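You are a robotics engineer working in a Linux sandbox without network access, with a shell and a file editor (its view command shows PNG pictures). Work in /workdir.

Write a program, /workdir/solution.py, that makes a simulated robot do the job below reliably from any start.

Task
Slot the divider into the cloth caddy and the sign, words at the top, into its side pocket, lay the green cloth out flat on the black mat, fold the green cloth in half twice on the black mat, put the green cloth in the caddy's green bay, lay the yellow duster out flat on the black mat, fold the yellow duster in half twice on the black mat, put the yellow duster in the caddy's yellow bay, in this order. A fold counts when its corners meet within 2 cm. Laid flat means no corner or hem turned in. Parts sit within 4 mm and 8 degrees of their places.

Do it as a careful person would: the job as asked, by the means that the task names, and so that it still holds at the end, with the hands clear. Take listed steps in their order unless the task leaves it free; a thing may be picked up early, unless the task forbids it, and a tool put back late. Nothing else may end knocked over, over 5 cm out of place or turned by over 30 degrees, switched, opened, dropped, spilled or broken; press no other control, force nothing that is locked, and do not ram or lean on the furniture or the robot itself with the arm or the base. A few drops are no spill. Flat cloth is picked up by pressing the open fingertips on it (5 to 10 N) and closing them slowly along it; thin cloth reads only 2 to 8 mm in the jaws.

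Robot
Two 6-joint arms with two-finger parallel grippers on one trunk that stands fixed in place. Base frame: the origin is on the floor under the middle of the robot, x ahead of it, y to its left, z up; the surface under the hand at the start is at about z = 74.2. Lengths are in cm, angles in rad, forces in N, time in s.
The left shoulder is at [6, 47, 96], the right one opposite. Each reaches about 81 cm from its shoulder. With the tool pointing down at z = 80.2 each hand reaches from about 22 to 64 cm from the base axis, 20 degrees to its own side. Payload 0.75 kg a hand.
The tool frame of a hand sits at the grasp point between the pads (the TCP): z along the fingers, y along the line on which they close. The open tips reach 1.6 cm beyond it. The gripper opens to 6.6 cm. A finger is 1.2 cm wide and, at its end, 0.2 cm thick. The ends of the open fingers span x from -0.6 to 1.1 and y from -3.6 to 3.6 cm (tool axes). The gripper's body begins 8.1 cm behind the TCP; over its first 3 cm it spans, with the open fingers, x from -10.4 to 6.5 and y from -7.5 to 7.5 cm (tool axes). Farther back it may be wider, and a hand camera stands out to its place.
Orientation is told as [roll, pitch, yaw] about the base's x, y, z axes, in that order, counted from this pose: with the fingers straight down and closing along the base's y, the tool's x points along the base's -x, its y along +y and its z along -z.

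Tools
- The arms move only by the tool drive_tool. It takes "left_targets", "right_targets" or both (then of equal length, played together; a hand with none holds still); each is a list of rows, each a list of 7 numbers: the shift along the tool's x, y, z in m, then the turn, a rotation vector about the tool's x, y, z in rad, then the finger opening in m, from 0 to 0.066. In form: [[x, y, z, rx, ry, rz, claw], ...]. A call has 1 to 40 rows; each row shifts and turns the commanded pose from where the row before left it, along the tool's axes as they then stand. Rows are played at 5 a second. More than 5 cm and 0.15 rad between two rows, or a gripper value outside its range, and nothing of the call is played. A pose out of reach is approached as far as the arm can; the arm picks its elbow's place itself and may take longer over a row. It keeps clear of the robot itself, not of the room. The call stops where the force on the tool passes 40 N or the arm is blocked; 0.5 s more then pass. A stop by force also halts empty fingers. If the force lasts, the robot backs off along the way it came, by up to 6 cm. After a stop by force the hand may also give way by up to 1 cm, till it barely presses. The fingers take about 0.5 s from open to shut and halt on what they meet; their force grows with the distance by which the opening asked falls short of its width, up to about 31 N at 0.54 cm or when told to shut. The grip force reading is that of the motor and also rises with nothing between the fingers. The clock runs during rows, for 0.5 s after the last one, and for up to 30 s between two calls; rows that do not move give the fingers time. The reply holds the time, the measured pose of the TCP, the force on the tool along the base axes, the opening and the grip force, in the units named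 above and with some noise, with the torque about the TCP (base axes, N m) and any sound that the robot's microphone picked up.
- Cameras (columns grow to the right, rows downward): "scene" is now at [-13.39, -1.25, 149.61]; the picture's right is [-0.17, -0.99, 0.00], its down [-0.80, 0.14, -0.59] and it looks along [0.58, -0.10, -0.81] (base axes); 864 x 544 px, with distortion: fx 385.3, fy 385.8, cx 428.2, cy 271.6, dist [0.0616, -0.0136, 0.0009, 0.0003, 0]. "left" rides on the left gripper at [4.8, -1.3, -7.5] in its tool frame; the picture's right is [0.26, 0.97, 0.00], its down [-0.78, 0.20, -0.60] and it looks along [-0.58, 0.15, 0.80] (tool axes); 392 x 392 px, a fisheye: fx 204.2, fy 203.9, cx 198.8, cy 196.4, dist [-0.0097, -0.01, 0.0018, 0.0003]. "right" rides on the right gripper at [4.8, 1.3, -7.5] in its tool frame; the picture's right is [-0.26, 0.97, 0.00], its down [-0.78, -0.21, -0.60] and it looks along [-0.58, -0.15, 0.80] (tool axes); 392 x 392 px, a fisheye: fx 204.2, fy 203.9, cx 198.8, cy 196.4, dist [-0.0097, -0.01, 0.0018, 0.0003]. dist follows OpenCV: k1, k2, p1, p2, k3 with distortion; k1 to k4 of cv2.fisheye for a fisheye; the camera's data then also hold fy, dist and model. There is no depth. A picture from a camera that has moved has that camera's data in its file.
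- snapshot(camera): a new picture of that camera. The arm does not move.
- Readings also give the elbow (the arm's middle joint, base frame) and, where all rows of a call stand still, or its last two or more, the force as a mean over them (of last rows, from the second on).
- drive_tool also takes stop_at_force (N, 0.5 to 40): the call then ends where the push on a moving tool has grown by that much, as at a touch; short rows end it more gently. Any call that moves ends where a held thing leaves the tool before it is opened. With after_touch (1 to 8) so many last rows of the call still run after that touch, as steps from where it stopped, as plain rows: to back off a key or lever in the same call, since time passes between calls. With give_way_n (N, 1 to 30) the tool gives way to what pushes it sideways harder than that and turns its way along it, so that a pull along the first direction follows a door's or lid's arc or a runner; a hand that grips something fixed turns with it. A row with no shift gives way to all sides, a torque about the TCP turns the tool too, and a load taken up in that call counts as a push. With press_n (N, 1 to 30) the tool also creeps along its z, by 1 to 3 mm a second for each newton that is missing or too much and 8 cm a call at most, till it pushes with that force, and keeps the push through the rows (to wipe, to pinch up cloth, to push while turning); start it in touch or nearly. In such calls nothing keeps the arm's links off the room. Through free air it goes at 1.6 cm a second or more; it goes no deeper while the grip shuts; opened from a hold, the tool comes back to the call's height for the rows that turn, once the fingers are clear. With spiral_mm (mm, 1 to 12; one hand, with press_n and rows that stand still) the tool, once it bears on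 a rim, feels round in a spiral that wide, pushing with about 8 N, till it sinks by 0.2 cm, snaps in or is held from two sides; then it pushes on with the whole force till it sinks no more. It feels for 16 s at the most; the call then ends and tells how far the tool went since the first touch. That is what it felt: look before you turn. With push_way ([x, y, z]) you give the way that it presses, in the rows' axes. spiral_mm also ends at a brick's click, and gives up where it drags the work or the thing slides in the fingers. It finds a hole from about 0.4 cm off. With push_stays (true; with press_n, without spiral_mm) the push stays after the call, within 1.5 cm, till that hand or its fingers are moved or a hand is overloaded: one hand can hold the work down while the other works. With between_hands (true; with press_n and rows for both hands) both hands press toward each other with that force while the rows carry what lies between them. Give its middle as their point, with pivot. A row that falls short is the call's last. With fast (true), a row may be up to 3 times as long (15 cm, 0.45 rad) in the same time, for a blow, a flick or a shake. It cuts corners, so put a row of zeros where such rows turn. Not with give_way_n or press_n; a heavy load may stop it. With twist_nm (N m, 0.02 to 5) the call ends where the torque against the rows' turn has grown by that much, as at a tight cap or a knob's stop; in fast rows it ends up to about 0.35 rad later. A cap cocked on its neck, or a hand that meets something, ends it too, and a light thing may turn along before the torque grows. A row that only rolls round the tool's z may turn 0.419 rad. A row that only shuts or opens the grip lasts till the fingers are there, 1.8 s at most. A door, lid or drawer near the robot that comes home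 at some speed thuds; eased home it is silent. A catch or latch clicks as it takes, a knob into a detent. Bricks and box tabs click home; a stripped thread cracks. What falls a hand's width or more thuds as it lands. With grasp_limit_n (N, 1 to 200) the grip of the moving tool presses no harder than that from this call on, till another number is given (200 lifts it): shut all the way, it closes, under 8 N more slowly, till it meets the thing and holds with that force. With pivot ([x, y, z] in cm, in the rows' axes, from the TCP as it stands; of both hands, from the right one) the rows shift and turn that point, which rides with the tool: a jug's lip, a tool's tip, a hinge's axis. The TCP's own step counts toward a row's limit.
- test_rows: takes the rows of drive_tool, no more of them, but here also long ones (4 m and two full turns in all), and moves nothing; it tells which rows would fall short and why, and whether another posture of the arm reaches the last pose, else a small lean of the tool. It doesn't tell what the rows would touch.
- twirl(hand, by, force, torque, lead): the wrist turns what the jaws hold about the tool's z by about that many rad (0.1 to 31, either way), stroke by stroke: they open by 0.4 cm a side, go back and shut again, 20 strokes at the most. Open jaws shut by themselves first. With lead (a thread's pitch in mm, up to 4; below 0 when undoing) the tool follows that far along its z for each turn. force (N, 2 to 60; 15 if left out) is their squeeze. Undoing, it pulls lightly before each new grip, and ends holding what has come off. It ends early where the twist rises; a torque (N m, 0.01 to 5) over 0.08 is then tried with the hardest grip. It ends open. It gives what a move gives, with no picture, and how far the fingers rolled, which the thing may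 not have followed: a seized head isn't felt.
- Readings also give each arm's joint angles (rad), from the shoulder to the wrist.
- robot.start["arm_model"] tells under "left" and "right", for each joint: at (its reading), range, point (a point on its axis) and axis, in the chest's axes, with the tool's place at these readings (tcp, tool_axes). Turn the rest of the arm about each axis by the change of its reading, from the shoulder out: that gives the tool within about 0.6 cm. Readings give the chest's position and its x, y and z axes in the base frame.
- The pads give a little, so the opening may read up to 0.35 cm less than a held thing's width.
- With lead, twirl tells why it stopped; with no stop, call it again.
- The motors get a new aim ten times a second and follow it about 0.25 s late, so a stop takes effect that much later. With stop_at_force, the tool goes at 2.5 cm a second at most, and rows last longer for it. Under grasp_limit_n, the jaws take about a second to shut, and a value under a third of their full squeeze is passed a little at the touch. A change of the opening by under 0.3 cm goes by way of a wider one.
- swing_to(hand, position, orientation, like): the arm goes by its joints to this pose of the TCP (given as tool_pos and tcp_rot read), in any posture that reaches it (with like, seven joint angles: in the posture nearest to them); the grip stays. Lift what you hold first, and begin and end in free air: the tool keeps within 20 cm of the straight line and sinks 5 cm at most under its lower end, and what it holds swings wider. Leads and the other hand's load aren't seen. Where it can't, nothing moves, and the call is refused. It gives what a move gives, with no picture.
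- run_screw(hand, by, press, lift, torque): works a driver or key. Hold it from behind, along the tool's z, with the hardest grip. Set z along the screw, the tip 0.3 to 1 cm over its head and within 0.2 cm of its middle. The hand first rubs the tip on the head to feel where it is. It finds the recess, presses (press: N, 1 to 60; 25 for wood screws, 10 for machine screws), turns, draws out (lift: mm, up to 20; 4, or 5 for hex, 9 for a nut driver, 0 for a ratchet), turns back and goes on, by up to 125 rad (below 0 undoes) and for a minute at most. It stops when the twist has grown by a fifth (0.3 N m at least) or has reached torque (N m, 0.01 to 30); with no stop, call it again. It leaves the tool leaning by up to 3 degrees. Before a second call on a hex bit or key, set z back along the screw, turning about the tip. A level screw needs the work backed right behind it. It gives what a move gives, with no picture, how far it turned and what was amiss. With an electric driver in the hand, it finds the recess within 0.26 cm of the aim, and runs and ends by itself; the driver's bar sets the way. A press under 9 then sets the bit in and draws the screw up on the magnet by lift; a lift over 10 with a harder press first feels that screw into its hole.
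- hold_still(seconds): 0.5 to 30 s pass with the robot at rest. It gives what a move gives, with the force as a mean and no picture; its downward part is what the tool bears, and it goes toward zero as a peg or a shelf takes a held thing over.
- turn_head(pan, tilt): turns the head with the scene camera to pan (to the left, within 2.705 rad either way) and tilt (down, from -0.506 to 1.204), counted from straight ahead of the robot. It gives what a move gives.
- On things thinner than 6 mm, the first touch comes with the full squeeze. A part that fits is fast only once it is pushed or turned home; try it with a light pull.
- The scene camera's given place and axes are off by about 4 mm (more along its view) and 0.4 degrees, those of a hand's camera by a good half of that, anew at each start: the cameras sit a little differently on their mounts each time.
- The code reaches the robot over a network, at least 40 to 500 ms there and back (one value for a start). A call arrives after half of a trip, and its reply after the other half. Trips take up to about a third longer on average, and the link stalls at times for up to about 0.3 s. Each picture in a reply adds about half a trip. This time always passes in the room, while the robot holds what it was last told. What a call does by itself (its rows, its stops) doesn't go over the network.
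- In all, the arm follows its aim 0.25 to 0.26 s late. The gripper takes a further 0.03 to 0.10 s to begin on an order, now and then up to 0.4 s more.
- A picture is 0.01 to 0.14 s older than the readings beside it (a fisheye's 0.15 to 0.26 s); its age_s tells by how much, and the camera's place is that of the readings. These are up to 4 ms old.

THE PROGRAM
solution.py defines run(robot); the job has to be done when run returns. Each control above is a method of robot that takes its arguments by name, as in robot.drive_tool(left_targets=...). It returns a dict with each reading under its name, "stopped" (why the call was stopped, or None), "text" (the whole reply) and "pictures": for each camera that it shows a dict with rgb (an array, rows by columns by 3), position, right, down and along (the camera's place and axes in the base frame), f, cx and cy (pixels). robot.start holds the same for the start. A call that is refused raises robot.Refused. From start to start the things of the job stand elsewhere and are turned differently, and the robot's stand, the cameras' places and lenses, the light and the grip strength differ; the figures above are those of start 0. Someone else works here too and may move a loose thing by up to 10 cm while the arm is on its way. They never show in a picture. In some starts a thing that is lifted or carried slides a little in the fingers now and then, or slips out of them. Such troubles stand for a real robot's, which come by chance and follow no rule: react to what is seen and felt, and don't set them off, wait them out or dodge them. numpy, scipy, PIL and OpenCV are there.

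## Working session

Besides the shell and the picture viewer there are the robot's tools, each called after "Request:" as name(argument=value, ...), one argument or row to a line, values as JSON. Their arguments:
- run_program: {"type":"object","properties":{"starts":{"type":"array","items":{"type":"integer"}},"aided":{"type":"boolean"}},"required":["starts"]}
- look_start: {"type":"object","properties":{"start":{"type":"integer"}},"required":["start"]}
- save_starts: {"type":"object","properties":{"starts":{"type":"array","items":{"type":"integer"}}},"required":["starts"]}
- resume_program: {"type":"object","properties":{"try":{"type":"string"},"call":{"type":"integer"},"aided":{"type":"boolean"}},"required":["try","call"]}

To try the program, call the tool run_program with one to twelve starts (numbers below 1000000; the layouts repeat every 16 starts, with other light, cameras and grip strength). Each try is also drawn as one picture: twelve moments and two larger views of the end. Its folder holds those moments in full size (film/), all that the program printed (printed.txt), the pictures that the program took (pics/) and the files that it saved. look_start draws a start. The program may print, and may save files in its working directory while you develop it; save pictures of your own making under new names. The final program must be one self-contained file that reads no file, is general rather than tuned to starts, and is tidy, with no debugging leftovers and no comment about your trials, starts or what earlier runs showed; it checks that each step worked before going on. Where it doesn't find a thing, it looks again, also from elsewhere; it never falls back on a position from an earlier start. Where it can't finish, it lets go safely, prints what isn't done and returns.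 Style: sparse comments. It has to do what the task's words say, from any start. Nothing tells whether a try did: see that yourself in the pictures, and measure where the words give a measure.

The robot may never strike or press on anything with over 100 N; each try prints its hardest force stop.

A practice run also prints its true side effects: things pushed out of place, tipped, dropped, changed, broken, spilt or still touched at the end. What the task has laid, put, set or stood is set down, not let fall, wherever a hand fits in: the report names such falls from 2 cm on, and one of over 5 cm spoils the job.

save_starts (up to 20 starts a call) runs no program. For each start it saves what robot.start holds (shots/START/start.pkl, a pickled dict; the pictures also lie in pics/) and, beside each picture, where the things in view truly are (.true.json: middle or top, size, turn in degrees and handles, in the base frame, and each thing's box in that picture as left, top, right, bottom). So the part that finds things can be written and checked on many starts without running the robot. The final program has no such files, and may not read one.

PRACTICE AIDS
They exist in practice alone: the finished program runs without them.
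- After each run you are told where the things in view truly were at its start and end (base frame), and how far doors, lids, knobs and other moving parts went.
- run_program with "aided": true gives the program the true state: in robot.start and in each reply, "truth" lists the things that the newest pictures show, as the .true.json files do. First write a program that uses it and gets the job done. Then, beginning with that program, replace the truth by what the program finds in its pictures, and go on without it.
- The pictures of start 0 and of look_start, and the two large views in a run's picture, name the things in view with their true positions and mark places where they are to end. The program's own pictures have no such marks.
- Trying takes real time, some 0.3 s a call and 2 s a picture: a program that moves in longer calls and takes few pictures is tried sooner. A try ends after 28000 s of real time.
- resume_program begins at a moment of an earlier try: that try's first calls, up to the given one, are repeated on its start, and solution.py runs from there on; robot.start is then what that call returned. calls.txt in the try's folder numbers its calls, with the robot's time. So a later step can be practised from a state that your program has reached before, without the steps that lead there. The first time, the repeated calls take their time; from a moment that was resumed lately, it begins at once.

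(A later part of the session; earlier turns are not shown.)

```bash
cd /workdir; for s in 86 88 90 94 96 87 89 91 93 97 99; do echo "== $s"; grep -h "^M" runs/086_start$s/log.txt | grep -v "short\|leans\|bar \|f2h\|M   stow\|DONE" | sed "s/'//g; s/M CYCLE/CY/; s/^M *//" | cut -c1-130; tail -2 runs/086_start$s/log.txt | head -1 | cut -c1-100; done
```

```text
== 86
CY 0 {inset: 2.0, farforce: 24, force: 19, tow: 14.5, smooth: 0}
mishap 110 the cloth is not where it was seen
g flat0 149 t300 open 1.00 sides [26.8 27.6 27.6 27.6] z [0.7 0.7 0.5 0.4] box [28.1 28.9] at [-2.1  1.4]
g f1 172 t343 WORST 1.0 [-0.6  0.1  0.7] [-0.2  0.4  0.9] box [15.3 28. ] at [-17.9   2.2]
g f2 199 t394 XY 2.4 3d 3.0 [-1.4 -1.8  0.3] [-1.5 -1.1  1.1] [0.1 0.1 2.1] box [14.7 15.9] at [-16.9   7.2]
spine 0.8
g stow 219 t430 XY 3.1 3d 3.2 [2.1 2.3 0. ] [-0.3  0.5  0.7] [1.7 1.8 2. ] box [15.  15.5] at [-7.4  5.6]
CY 1 {inset: 1.2, farforce: 15, force: 19, tow: 7.5, smooth: 0}
g flat0 280 t576 open 1.00 sides [27.4 27.7 27.6 26.7] z [0.5 0.5 0.6 0.4] box [28.2 28.4] at [-4.2  1.2]
g f1 303 t619 WORST 0.8 [-0.5  0.   0.6] [-0.3  0.2  0.7] box [15.1 28. ] at [-18.    2.4]
g f2 332 t678 XY 3.8 3d 4.0 [-1.6 -1.9  0.5] [-1.8 -3.4  1.1] [-0.5 -1.6  1.9] box [15.8 16. ] at [-16.7   6.9]
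spine 0.72
g stow 352 t713 XY 5.4 3d 5.4 [2.  3.3 0.4] [-0.1 -1.7  0.8] [1.6 0.  1.7] box [15.4 17.9] at [-7.2  5.8]
CY 2 {inset: 2.0, farforce: 15, force: 24, tow: 11, smooth: 0}
g flat0 429 t911 open 1.00 sides [27.2 27.7 27.6 27.2] z [0.3 1.2 0.3 0.3] box [28.1 28.9] at [-4.5  1. ]
g f1 452 t954 WORST 0.6 [-0.3  0.   0.5] [-0.5  0.1  0.4] box [15.2 28.3] at [-18.    2.3]
g f2 481 t1009 XY 3.0 3d 3.1 [-2.  -1.6  0.4] [-2.2 -2.   0.9] [-0.6 -1.3  1.2] box [15.4 16. ] at [-16.8   7.5]
spine 0.78
g stow 501 t1044 XY 4.2 3d 4.3 [-2.4 -3.1  0.2] [-2.6 -3.3  0.7] [-1.  -2.9  1.2] box [15.2 17.3] at [-6.1  6.1]
CY 3 {inset: 1.2, farforce: 24, force: 19, tow: 14.5, smooth: 1}
<run_path>.Trouble: time
== 88
CY 0 {inset: 1.2, farforce: 15, force: 24, tow: 11, smooth: 1}
g flat0 147 t254 open 0.98 sides [27.3 27.7 27.4 27.1] z [0.7 0.3 0.3 0.3] box [28.1 28.3] at [-4.5  1.1]
g flat1 158 t274 open 0.98 sides [27.3 27.7 27.7 27.5] z [0.7 0.3 0.3 0.3] box [28.2 28.2] at [-4.6  1.2]
g f1 181 t323 WORST 0.7 [-0.5 -0.3  0.4] [ 0.1 -0.1  0.6] box [15.1 28.2] at [-18.4  -3. ]
g f2 209 t375 XY 4.0 3d 4.0 [2.2 2.1 0.5] [-0.5 -0.8  0.6] [1.  0.3 1.2] box [15.7 16.6] at [-16.4   2.1]
spine 0.7
g stow 229 t405 XY 4.8 3d 5.4 [-0.3 -3.2  1.8] [-0.8 -3.9  1.9] [-0.8 -4.7  2.6] box [15.5 17.1] at [-8.3  4.5]
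CY 1 {inset: 2.0, farforce: 15, force: 19, tow: 14.5, smooth: 1}
g flat0 294 t577 open 1.00 sides [27.7 27.2 27.1 27.8] z [0.8 0.3 0.3 0.7] box [28.1 28.2] at [-4.  -0.2]
g f1 321 t627 WORST 1.0 [-0.2  0.1  1. ] [-0.2  0.3  0.5] box [15.1 28.2] at [-18.1  -2.5]
g f2 350 t684 XY 2.3 3d 2.7 [-1.4 -1.1  0.8] [-0.2 -0.2  1.4] [-1.7 -1.5  1.5] box [14.4 15.8] at [-16.9   2.5]
spine 0.78
g stow 370 t714 XY 2.9 3d 3.3 [-1.8 -1.4  0.6] [-2.4 -1.7  1.4] [-0.3 -0.7  1.5] box [15.3 15.7] at [-7.  6.]
CY 2 {inset: 1.2, farforce: 24, force: 24, tow: 7.5, smooth: 0}
g flat0 430 t848 open 1.00 sides [26.9 27.6 26.9 27. ] z [0.3 1.1 1.1 1.3] box [28.1 28.6] at [-3.2  1.7]
g f1 451 t891 WORST 1.5 [0.1 0.  1.5] [-0.5  0.3  1.4] box [15.2 28.3] at [-17.8  -3.3]
mishap 473 the cloth slipped
g f2 479 t934 XY 25.2 3d 25.3 [ 0.6 25.2  0.1] [-0.4  0.5  1.3] [ 0.6 25.2  1.6] box [14.6 26.2] at [-18.8  -3.6]
AGAIN
mishap 518 the cloth slipped
g flat0 542 t1073 open 0.99 sides [27.5 27.1 27.5 27.6] z [1.1 0.3 0.3 0.3] box [28.1 28.2] at [-4.6  1.1]
g f1 565 t1112 WORST 1.2 [-0.4  0.2  1.1] [-0.1  0.   0.5] box [15.1 28.4] at [-18.   -3.2]
g f2 597 t1169 XY 2.2 3d 2.6 [-0.9 -0.9  0.1] [ 0.1 -0.5  1.1] [-1.2 -1.8  1.5] box [14.8 15.6] at [-17.1   1.5]
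spine 0.77
g stow 617 t1199 XY 3.6 3d 3.9 [-1.8 -1.6  0. ] [-0.5 -1.6  1.1] [-2.5 -2.6  1.5] box [15.3 15.7] at [-6.4  6.7]
CY 3 {inset: 2.0, farforce: 24, force: 19, tow: 11, smooth: 0}
<run_path>.Trouble: time
== 90
CY 0 {inset: 2.0, farforce: 15, force: 24, tow: 7.5, smooth: 0}
g flat0 170 t300 open 0.98 sides [27.3 26.8 27.8 27.6] z [0.3 0.3 0.3 0.5] box [28.2 28.2] at [-2.1  1.6]
g f1 194 t339 WORST 2.3 [ 2.  -0.3  0.1] [ 2.2 -0.3  0.4] box [16.3 28.2] at [-17.8   2. ]
AGAIN
g flat0 241 t433 open 1.00 sides [27.7 27.2 27.6 27.7] z [0.9 0.8 0.3 0.3] box [28.3 28.8] at [-4.2 -0.5]
g f1 266 t472 WORST 3.1 [2.7 1.2 0.8] [-0.6  1.4  0.9] box [16.4 29. ] at [-18.2   2.2]
AGAIN
g flat0 330 t604 open 0.99 sides [27.3 27.9 27.  26.4] z [0.3 0.5 0.5 0.9] box [28.2 28.6] at [-5.2  0.5]
g f1 355 t643 WORST 1.0 [-0.1  0.   1. ] [-0.4  0.   0.9] box [15.5 28.3] at [-18.5   1.5]
mishap 355 the cloth is out of reach
g f2 357 t645 XY 27.7 3d 27.7 [-0.6 27.7  0.2] [-0.4  0.   0.9] [-0.7 27.7  1.2] box [15.3 28.1] at [-18.5   1.5]
mishap 357 the cloth is out of reach
g f2 359 t646 XY 27.7 3d 27.7 [-0.6 27.7  0.2] [-0.4  0.   0.9] [-0.7 27.7  1.2] box [15.3 28.1] at [-18.5   1.5]
mishap 359 the cloth is out of reach
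g f2 361 t648 XY 27.7 3d 27.7 [-0.6 27.7  0.2] [-0.4  0.   0.9] [-0.7 27.7  1.2] box [15.4 28.1] at [-18.5   1.5]
AGAIN
mishap 437 the cloth slipped
g flat0 495 t929 open 1.00 sides [27.  27.8 27.6 27. ] z [0.4 0.3 0.3 0.3] box [28.3 28.7] at [-4.9  1.1]
g f1 519 t966 WORST 1.2 [1.  0.7 0.1] [-0.5  0.8  0.3] box [15.  28.8] at [-17.7   2.2]
g f2 549 t1021 XY 1.8 3d 2.1 [-0.3  0.   0.5] [-0.5 -0.4  1.5] [1.1 0.5 1.7] box [14.5 15.5] at [-16.4   7.1]
spine 0.84
g stow 569 t1049 XY 2.1 3d 2.3 [0.6 0.6 0. ] [-0.6 -1.1  1. ] [ 1.3 -0.1  1.3] box [15.  15.5] at [-7.7  6.5]
CY 1 {inset: 1.2, farforce: 24, force: 19, tow: 11, smooth: 1}
g flat0 632 t1170 open 1.00 sides [26.9 27.  27.8 27.4] z [1.2 0.3 0.3 0.9] box [28.1 28.6] at [-4.   2.3]
<run_path>.Trouble: time
== 94
CY 0 {inset: 2.0, farforce: 24, force: 24, tow: 11, smooth: 1}
g flat0 132 t247 open 1.00 sides [26.9 27.4 27.8 27.6] z [1.1 0.3 0.7 0.3] box [28.6 28.9] at [-4.7  2.3]
g flat1 150 t284 open 1.00 sides [27.2 27.3 27.4 27.8] z [0.8 0.3 0.6 0.3] box [28.  28.7] at [-4.5  2.2]
g f1 174 t328 WORST 1.0 [-0.1 -0.2  0.6] [-0.3 -0.1  1. ] box [15.1 27.9] at [-18.2   2.4]
g f2 207 t389 XY 3.9 3d 3.9 [2.5 1.4 0.5] [-0.6 -0.9  0.6] [0.9 1.3 2. ] box [15.  16.1] at [-16.6   6. ]
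spine 0.81
g stow 226 t422 XY 4.5 3d 4.5 [-0.6 -0.6  0.6] [2.6 2.6 0.7] [0.8 1.3 2. ] box [15.5 15.7] at [-6.6  6.1]
CY 1 {inset: 1.2, farforce: 15, force: 24, tow: 14.5, smooth: 1}
mishap 274 the cloth is not where it was seen
g flat0 298 t587 open 1.00 sides [27.1 27.8 27.8 27.6] z [0.6 0.3 0.3 0.3] box [28.  28.4] at [-4.4  1. ]
g f1 324 t640 WORST 1.1 [-0.3 -0.3  0.5] [ 0.7 -0.2  0.8] box [15.5 28.3] at [-17.6   1.7]
g f2 356 t701 XY 3.4 3d 3.4 [1.9 1.3 0.1] [-0.8 -0.7  0.6] [0.7 1.  1.7] box [14.5 16. ] at [-16.4   7.6]
spine 0.82
g stow 376 t736 XY 4.5 3d 5.1 [2.6 2.9 0.1] [-0.3 -0.5  2.5] [0.2 0.  2.8] box [15.7 16.7] at [-7.7  5.2]
CY 2 {inset: 2.0, farforce: 15, force: 19, tow: 7.5, smooth: 1}
g flat0 440 t890 open 1.00 sides [26.7 27.3 27.9 27.4] z [1.1 0.3 0.3 0.3] box [28.1 28.2] at [-3.6  2.1]
g f1 465 t937 WORST 1.4 [-1.  -1.   0.3] [-0.5 -0.4  0.9] box [15.3 28.3] at [-17.8   2. ]
g f2 493 t995 XY 2.9 3d 3.0 [2.1 1.6 0.6] [-0.1 -0.3  1.3] [0.5 1.7 1.6] box [14.8 15.6] at [-16.3   5.8]
spine 0.79
g stow 513 t1029 XY 4.0 3d 4.0 [2.6 2.3 0.8] [-0.4 -0.4  1.1] [0.2 1.1 2. ] box [15.4 16. ] at [-7.2  6.4]
CY 3 {inset: 1.2, farforce: 24, force: 24, tow: 11, smooth: 0}
<run_path>.Trouble: time
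== 96
CY 0 {inset: 1.2, farforce: 15, force: 19, tow: 7.5, smooth: 0}
g flat0 135 t224 open 1.00 sides [26.7 27.1 27.4 27.3] z [0.7 0.3 0.5 1.6] box [28.2 28.3] at [-4.3  2. ]
g f1 152 t256 WORST 1.0 [-0.2 -0.3  0.6] [-0.3 -0.1  0.9] box [15.  28.1] at [-17.8   2.8]
g f2 180 t299 XY 4.3 3d 4.3 [1.1 1.8 0. ] [3.2 2.8 0.3] [1.2 2.  1.3] box [15.6 16.6] at [-15.8   6.8]
spine 0.75
g stow 199 t325 XY 5.7 3d 5.7 [1.3 2.  0.2] [3.7 4.3 0.4] [1.1 1.8 1.4] box [15.3 17. ] at [-5.1  6.4]
CY 1 {inset: 2.0, farforce: 15, force: 24, tow: 11, smooth: 0}
g flat0 281 t497 open 1.00 sides [26.8 27.9 27.5 26.7] z [0.6 0.3 0.7 1.2] box [28.3 28.3] at [-1.3  1.5]
g f1 305 t532 WORST 2.7 [-0.6 -1.3  0.8] [ 2.2 -1.4  0.7] box [15.7 29.2] at [-17.8   2.8]
g f2 336 t584 XY 3.0 3d 3.2 [-2.7 -1.3  0.6] [-0.5 -0.9  1.1] [-0.8 -2.4  2. ] box [15.2 16.8] at [-15.7   5.6]
spine 0.85
g stow 355 t610 XY 4.3 3d 4.7 [-3.5 -1.8  0.1] [-1.5 -1.9  0.9] [-2.3 -3.6  1.9] box [15.5 16.3] at [-4.8  6.6]
CY 2 {inset: 1.2, farforce: 24, force: 19, tow: 14.5, smooth: 1}
g flat0 436 t765 open 1.00 sides [27.1 27.3 27.2 27.3] z [0.3 1.1 0.9 1.1] box [28.2 28.7] at [-2.3  1.9]
g f1 459 t805 WORST 1.4 [ 0.1 -0.2  1.4] [-0.2  0.2  0.5] box [15.  28.3] at [-17.9   2.6]
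g f2 488 t854 XY 2.8 3d 2.9 [-0.9 -0.7  0.6] [-2.1 -1.9  0.7] [-1.  -0.4  1.4] box [14.8 15.9] at [-15.7   6.8]
spine 0.82
g stow 508 t881 XY 3.8 3d 3.8 [-2.1 -1.2  0.5] [-3.1 -2.2  0.6] [-1.7 -1.4  1.6] box [15.4 16. ] at [-5.6  7.2]
CY 3 {inset: 2.0, farforce: 24, force: 24, tow: 7.5, smooth: 1}
g flat0 595 t1052 open 1.00 sides [27.3 26.6 27.2 27.8] z [1.  0.3 0.6 0.3] box [28.4 28.6] at [-2.   3.4]
g flat1 615 t1084 open 0.99 sides [27.3 26.5 27.  27.9] z [1.  0.3 0.4 0.3] box [28.3 28.6] at [-2.   3.5]
g f1 638 t1119 WORST 2.2 [2.1 0.5 0.2] [1.5 0.8 0.7] box [16.2 28.7] at [-17.6   2.2]
AGAIN
<run_path>.Trouble: time
== 87
CY 0 {inset: 2.0, farforce: 24, force: 19, tow: 14.5, smooth: 0}
y flat0 140 t247 open 0.95 sides [26.5 26.2 27.  26.5] z [0.6 0.2 0.1 0.1] box [27.8 27.8] at [-4.4  1.9]
y f1 164 t292 WORST 0.9 [-0.4 -0.3  0. ] [0.7 0.2 0.6] box [14.4 28.1] at [-17.8   2.3]
y f2 193 t349 XY 0.7 3d 1.2 [0.5 0.3 0.1] [-0.1  0.1  0.2] [ 0.6 -0.1  1. ] box [14.1 14.6] at [-16.1   7.4]
spine 0.21
mishap 208 only one half of the cloth was caught
y f2 211 t374 XY 0.7 3d 1.2 [0.4 0.4 0.1] [-0.1  0.1  0.2] [ 0.6 -0.1  1. ] box [14.1 14.5] at [-16.3   8.2]
spine 0.32
y stow 231 t404 XY 1.1 3d 1.2 [-0.3  0.   0.2] [0.6 0.7 0.3] [0.6 0.2 1. ] box [14.3 14.5] at [-6.7  5.8]
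CY 1 {inset: 1.2, farforce: 15, force: 19, tow: 7.5, smooth: 0}
y flat0 310 t587 open 0.96 sides [25.7 27.1 26.8 26.7] z [0.1 1.2 0.9 1.4] box [27.8 27.8] at [-5.  2.]
y f1 329 t627 WORST 2.2 [ 0.1 -0.4  0.9] [ 1.3 -1.6  0.9] box [14.4 28.4] at [-17.6   1.9]
y f2 351 t670 XY 5.2 3d 5.2 [1.  1.5 0. ] [1.3 5.  0. ] [0.1 4.  0.6] box [15.8 16.8] at [-16.4   3.5]
spine 0.21
mishap 367 only one half of the cloth was caught
y f2 370 t695 XY 5.4 3d 5.4 [0.9 2.  0. ] [0.9 5.3 0. ] [-0.2  4.2  0.7] box [15.6 16.9] at [-16.7   3.8]
spine 0.24
mishap 384 only one half of the cloth was caught
y f2 387 t717 XY 5.4 3d 5.4 [1.  1.7 0. ] [1.5 5.2 0. ] [0.4 4.1 0.8] box [15.7 16.9] at [-16.3   4.8]
AGAIN
y flat0 447 t841 open 0.95 sides [26.4 26.1 27.1 26. ] z [1.1 0.1 0.1 0.1] box [27.5 27.7] at [-4.4  1.7]
y f1 469 t878 WORST 1.1 [1.  0.4 0.1] [ 0.  -0.3  0.4] box [14.5 27.9] at [-17.    2.4]
mishap 489 the cloth slipped
y f2 499 t924 XY 25.3 3d 25.3 [-0.3 24.8  0.2] [ 0.1 -0.4  0.3] [ 0.2 24.9  0.4] box [15.4 25.2] at [-14.2   2.7]
AGAIN
mishap 597 the cloth slipped
<run_path>.Trouble: time
== 89
CY 0 {inset: 1.2, farforce: 15, force: 24, tow: 11, smooth: 1}
y flat0 133 t223 open 0.95 sides [26.7 26.7 27.3 26. ] z [1.2 0.5 0.3 0.1] box [27.7 28.5] at [-1.8  3.1]
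y flat1 144 t241 open 0.95 sides [26.7 26.7 27.3 26.6] z [1.2 0.5 0.3 0.1] box [27.7 28.5] at [-1.7  3.1]
y f1 169 t286 WORST 1.6 [ 0.1 -0.3  0.3] [1.2 0.4 0.9] box [14.5 27.7] at [-17.5   2.9]
y f2 193 t327 XY 1.5 3d 2.0 [0.9 0.4 0. ] [-0.3 -0.2  0.6] [ 0.4 -1.   1.4] box [14.1 14.9] at [-15.7   6.7]
spine 0.21
mishap 208 only one half of the cloth was caught
y f2 211 t352 XY 2.0 3d 2.4 [1.  0.2 0. ] [-0.2 -0.3  0.7] [ 0.5 -1.7  1.4] box [14.  15.2] at [-13.4   7.6]
spine 0.34
y stow 230 t382 XY 3.5 3d 3.8 [1.  1.5 0. ] [-0.4 -0.5  0.8] [ 0.4 -1.9  1.7] box [14.4 15.5] at [-5.5  6.2]
CY 1 {inset: 2.0, farforce: 15, force: 19, tow: 14.5, smooth: 1}
mishap 285 the cloth slipped
y flat0 338 t624 open 0.96 sides [24.6 26.3 26.9 27.3] z [1.7 1.5 0.7 0.1] box [27.8 28.9] at [-4.1  3.2]
y flat1 349 t642 open 0.97 sides [25.7 26.3 27.  27.5] z [1.7 1.5 0.7 0.1] box [27.8 28.7] at [-4.4  3.3]
y f1 371 t684 WORST 0.9 [ 0.  -0.8  0.3] [ 0.  -0.5  0.7] box [14.3 28.4] at [-17.7   3.4]
y f2 400 t736 XY 3.1 3d 3.2 [0.3 1.2 0.5] [2.6 1.7 0.5] [-0.1  0.1  0.8] box [14.9 15.2] at [-15.2   9.6]
spine 0.23
mishap 416 only one half of the cloth was caught
y f2 419 t762 XY 3.2 3d 3.3 [2.7 1.7 0.5] [0.5 1.3 0.6] [ 0.  -0.1  0.9] box [15.1 15.1] at [-14.1  10.2]
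spine 0.81
y stow 438 t792 XY 15.4 3d 15.4 [-2.   0.9  0.2] [-9.8 -6.   0.2] [-13.1  -8.1   0.7] box [18.4 19.7] at [-0.5  9.7]
CY 2 {inset: 1.2, farforce: 24, force: 24, tow: 7.5, smooth: 0}
mishap 462 the cloth slipped
y flat0 568 t1082 open 0.94 sides [26.3 26.2 26.9 24.9] z [0.6 0.1 0.7 1. ] box [27.7 27.7] at [-4.2  2.6]
y f1 593 t1124 WORST 2.9 [-0.7  0.1  0. ] [-2.9  0.   0.1] box [15.3 27.7] at [-17.3   4.3]
y f2 619 t1173 XY 7.4 3d 7.4 [2.8 6.8 0.2] [-0.4  1.9  0.4] [1.  5.9 0.5] box [15.2 17. ] at [-17.5   2.4]
spine 0.29
y stow 639 t1203 XY 6.1 3d 6.3 [0.1 2.2 0.4] [1.8 3.9 0.9] [3.4 5.1 1.5] box [15.9 16. ] at [-5.7  6. ]
CY 3 {inset: 2.0, farforce: 24, force: 19, tow: 11, smooth: 0}
<run_path>.Trouble: time
== 91
CY 0 {inset: 2.0, farforce: 15, force: 24, tow: 7.5, smooth: 0}
y flat0 137 t237 open 0.95 sides [26.3 25.5 27.3 27.4] z [1.2 0.1 0.1 0.5] box [27.5 27.6] at [-4.7  1.4]
y f1 162 t277 WORST 3.0 [0.2 0.8 0.4] [-2.7  1.2  0.3] box [15.4 28.2] at [-18.2   1.9]
y f2 187 t323 XY 7.3 3d 7.3 [3.9 6.2 0. ] [3.9 6.2 0.2] [1.8 5.  0.4] box [16.2 16.7] at [-15.9   6.8]
spine 0.27
mishap 201 only one half of the cloth was caught
y f2 204 t345 XY 7.6 3d 7.6 [3.8 6.6 0. ] [3.9 6.5 0.2] [1.5 4.4 0.4] box [16.6 16.8] at [-15.9   6.7]
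AGAIN
mishap 211 the cloth slipped
y flat0 263 t457 open 0.97 sides [27.2 27.6 25.2 26.2] z [0.1 0.1 0.1 0.1] box [27.6 27.7] at [-4.3  0.9]
y f1 285 t497 WORST 2.8 [ 0.9 -0.4  0.2] [-2.6  1.   0. ] box [15.  28.2] at [-17.8   1.8]
y f2 309 t538 XY 4.8 3d 4.9 [2.4 4.  0.5] [3.2 3.6 0.8] [3.  3.4 0.9] box [14.2 16.9] at [-16.4   5.6]
spine 0.29
y stow 329 t567 XY 7.2 3d 7.2 [3.1 3.7 0.1] [3.3 6.4 0.3] [4.3 5.6 0.8] box [15.9 16.8] at [-6.4  4.7]
CY 1 {inset: 1.2, farforce: 24, force: 19, tow: 11, smooth: 1}
mishap 384 the cloth slipped
y flat0 408 t737 open 0.96 sides [24.7 26.3 25.4 25.9] z [0.1 1.6 1.5 0.5] box [27.8 27.8] at [-4.4  1.5]
y flat1 425 t767 open 0.96 sides [24.8 26.9 25.9 26.4] z [0.1 1.2 1.5 0.7] box [27.8 27.8] at [-4.5  1.5]
y f1 448 t808 WORST 1.3 [-0.1  0.6  0.6] [0.2 0.5 1.2] box [14.5 27.7] at [-18.    1.7]
mishap 448 the cloth is out of reach
y f2 450 t809 XY 27.6 3d 27.6 [ -0.8 -27.    0. ] [-0.1  0.6  0.6] [ -0.6 -26.5   1.2] box [14.2 27.7] at [-18.    1.7]
mishap 450 the cloth is out of reach
y f2 452 t811 XY 27.6 3d 27.6 [ -0.8 -27.    0. ] [-0.1  0.6  0.6] [ -0.6 -26.5   1.2] box [14.2 27.7] at [-18.    1.7]
mishap 452 the cloth is out of reach
y f2 454 t812 XY 27.6 3d 27.6 [ -0.8 -27.    0. ] [-0.1  0.6  0.6] [ -0.6 -26.5   1.2] box [14.2 27.7] at [-18.    1.7]
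AGAIN
y flat0 499 t911 open 0.96 sides [26.7 26.1 25.1 26.3] z [1.1 0.4 0.1 0.7] box [27.2 28. ] at [-5.5  2.8]
y flat1 517 t942 open 0.96 sides [26.4 26.3 26.1 26.4] z [1.1 0.1 0.1 0.7] box [27.2 27.8] at [-5.5  2.7]
y f1 540 t980 WORST 1.5 [-0.2 -1.3  0.8] [-1.   1.1  0.2] box [14.3 28.6] at [-17.4   0.9]
y f2 565 t1023 XY 2.3 3d 2.3 [-2.1 -0.2  0.2] [-1.7 -1.6  0.2] [-1.3 -1.3  0.3] box [14.7 15.1] at [-15.2   8.3]
spine 0.23
mishap 580 only one half of the cloth was caught
y f2 583 t1046 XY 2.6 3d 2.6 [-2.  -0.2  0.2] [-1.5 -2.1  0.2] [-1.1 -1.3  0.6] box [14.6 15.1] at [-15.2   9.2]
spine 0.32
y stow 602 t1075 XY 5.2 3d 5.2 [-2.8 -4.4  0. ] [-2.  -2.9  0.5] [-2.4 -0.6  0.5] box [14.6 16.2] at [-6.4  5.8]
CY 2 {inset: 2.0, farforce: 24, force: 24, tow: 14.5, smooth: 1}
<run_path>.Trouble: time
== 93
CY 0 {inset: 1.2, farforce: 24, force: 24, tow: 14.5, smooth: 0}
mishap 134 the cloth slipped
y flat0 368 t793 open 0.96 sides [26.3 25.9 25.4 26.5] z [0.1 0.1 0.6 1.5] box [27.5 27.9] at [-5.2 -1.5]
y f1 385 t828 WORST 1.9 [-0.5  1.5  1. ] [0.7 1.  1. ] box [14.2 28. ] at [-17.4  -3.6]
mishap 404 the cloth slipped
y f2 410 t868 XY 27.2 3d 27.2 [  0.1 -25.7   0.3] [-0.5  1.5  0.8] [  0.6 -24.5   1.3] box [15.4 27.3] at [-15.2  -3.8]
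AGAIN
<run_path>.Trouble: it is not folded and in its bay
== 97
CY 0 {inset: 1.2, farforce: 15, force: 19, tow: 7.5, smooth: 0}
mishap 146 the cloth slipped
y flat0 153 t260 open 0.96 sides [26.5 26.2 26.5 25.5] z [0.9 0.1 0.1 1.7] box [27.8 28.3] at [-3.6  1.7]
y f1 176 t302 WORST 1.0 [0.1 0.1 0.6] [0.5 0.8 0.4] box [14.3 28.1] at [-17.7   2.8]
y f2 205 t356 XY 1.9 3d 1.9 [1.7 0.9 0.1] [0.9 0.5 0.6] [1.5 0.4 0.7] box [14.2 15.4] at [-15.4   7.6]
spine 0.71
y stow 225 t385 XY 9.9 3d 10.1 [-0.6  1.1  0.8] [7.1 6.9 1. ] [6.  7.5 3. ] box [18.5 19.3] at [-1.6 10. ]
CY 1 {inset: 2.0, farforce: 15, force: 24, tow: 11, smooth: 0}
mishap 278 the cloth slipped
y flat0 341 t645 open 0.98 sides [26.8 26.2 26.1 25.9] z [0.9 0.1 0.1 0.6] box [27.7 28.1] at [-4.9  1.4]
y f1 366 t687 WORST 1.7 [0.3 0.4 0.2] [0.7 1.5 0.3] box [14.4 28. ] at [-17.5   2.8]
y f2 398 t745 XY 2.6 3d 2.7 [2.3 0.4 0.4] [1.6 2.  0.9] [1.3 1.7 1.1] box [15.  15.5] at [-15.6   7.9]
spine 0.78
y stow 418 t774 XY 12.0 3d 12.5 [ 1.6 -1.2  0.2] [9.3 7.6 3.6] [8.8 7.3 3.9] box [16.3 22.6] at [-1.1  9.2]
CY 2 {inset: 1.2, farforce: 24, force: 19, tow: 14.5, smooth: 1}
y flat0 481 t905 open 0.97 sides [27.  26.5 25.8 25.1] z [0.1 0.8 1.2 0.2] box [27.8 28.1] at [-4.2  1.5]
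y flat1 501 t937 open 0.97 sides [27.2 26.9 26.  25.9] z [0.2 0.7 1.1 0.2] box [27.7 28. ] at [-4.4  1.6]
y f1 523 t978 WORST 1.4 [0.2 0.  0.3] [-0.2 -0.4  1.3] box [14.4 27.9] at [-17.6   2.8]
y f2 549 t1027 XY 1.1 3d 1.4 [-0.1 -0.5  0.2] [-0.5 -0.1  0.2] [-0.2 -1.1  0.8] box [13.9 14.6] at [-16.1   5.9]
spine 0.34
y stow 569 t1057 XY 5.9 3d 6.0 [-1.   0.4  0. ] [-5.5 -2.1  0.1] [-5.5 -1.9  1.3] box [14.2 15.7] at [-3.9  6.7]
CY 3 {inset: 2.0, farforce: 24, force: 24, tow: 7.5, smooth: 1}
<run_path>.Trouble: time
== 99
CY 0 {inset: 2.0, farforce: 15, force: 19, tow: 14.5, smooth: 1}
mishap 130 the cloth slipped
mishap 173 the cloth slipped
y flat0 273 t601 open 0.97 sides [26.3 26.1 26.  25.8] z [0.2 1.5 0.1 1.7] box [27.7 27.8] at [-1.6 -2.7]
y flat1 289 t632 open 0.96 sides [26.9 26.2 26.  25.5] z [0.2 1.2 0.1 1.9] box [27.8 27.9] at [-1.4 -2.6]
y f1 311 t676 WORST 0.9 [ 0.5 -0.4  0.6] [0.5 0.  0.3] box [14.3 28. ] at [-17.1  -3.6]
mishap 334 the cloth slipped
y f2 340 t730 XY 25.8 3d 25.8 [0.3 0.5 0.6] [ 6.  25.1  1.4] [ 5.5 23.8  2.1] box [15.3 26.3] at [-17.2  -2.8]
AGAIN
y flat0 386 t849 open 0.96 sides [25.5 24.1 26.2 27.2] z [1.4 0.1 1.  0.1] box [27.9 28.5] at [-3.8 -2.6]
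y flat1 402 t882 open 0.96 sides [26.5 24.  26.1 27. ] z [1.4 0.1 1.  0.1] box [28.  28.1] at [-3.7 -2.4]
y flat0 421 t920 open 0.97 sides [26.4 26.4 27.1 25.8] z [1.2 0.1 0.9 0.1] box [28.  28.4] at [-2.3 -0.7]
y flat1 440 t956 open 0.97 sides [26.7 26.1 27.2 26.8] z [1.2 0.1 0.9 0.1] box [28.1 28.1] at [-2.  -0.7]
y f1 466 t1003 WORST 1.0 [0.1 1.  0.3] [0.1 1.  0.2] box [14.1 28.1] at [-17.3  -3.4]
y f2 495 t1060 XY 3.4 3d 3.4 [ 0.2 -0.3  0.2] [-2.2 -2.6  0.5] [-0.4 -2.5  0.6] box [15.2 15.6] at [-15.3   1. ]
spine 0.21
mishap 510 only one half of the cloth was caught
y f2 513 t1087 XY 3.3 3d 3.3 [ 0.2 -0.3  0.2] [-2.1 -2.5  0.5] [-0.3 -2.4  0.6] box [15.2 15.5] at [-15.4   1.8]
spine 0.21
mishap 528 only one half of the cloth was caught
y f2 531 t1114 XY 3.4 3d 3.4 [ 0.1 -0.3  0.2] [-2.1 -2.7  0.3] [-0.3 -2.5  0.5] box [15.3 15.6] at [-15.3   2.8]
spine 0.21
mishap 546 only one half of the cloth was caught
y f2 549 t1141 XY 3.5 3d 3.5 [ 0.1 -0.3  0.2] [-2.1 -2.8  0.3] [-0.2 -2.6  0.5] box [14.8 15.2] at [-14.4   3.2]
AGAIN
<run_path>.Trouble: it is not folded and in its bay
```

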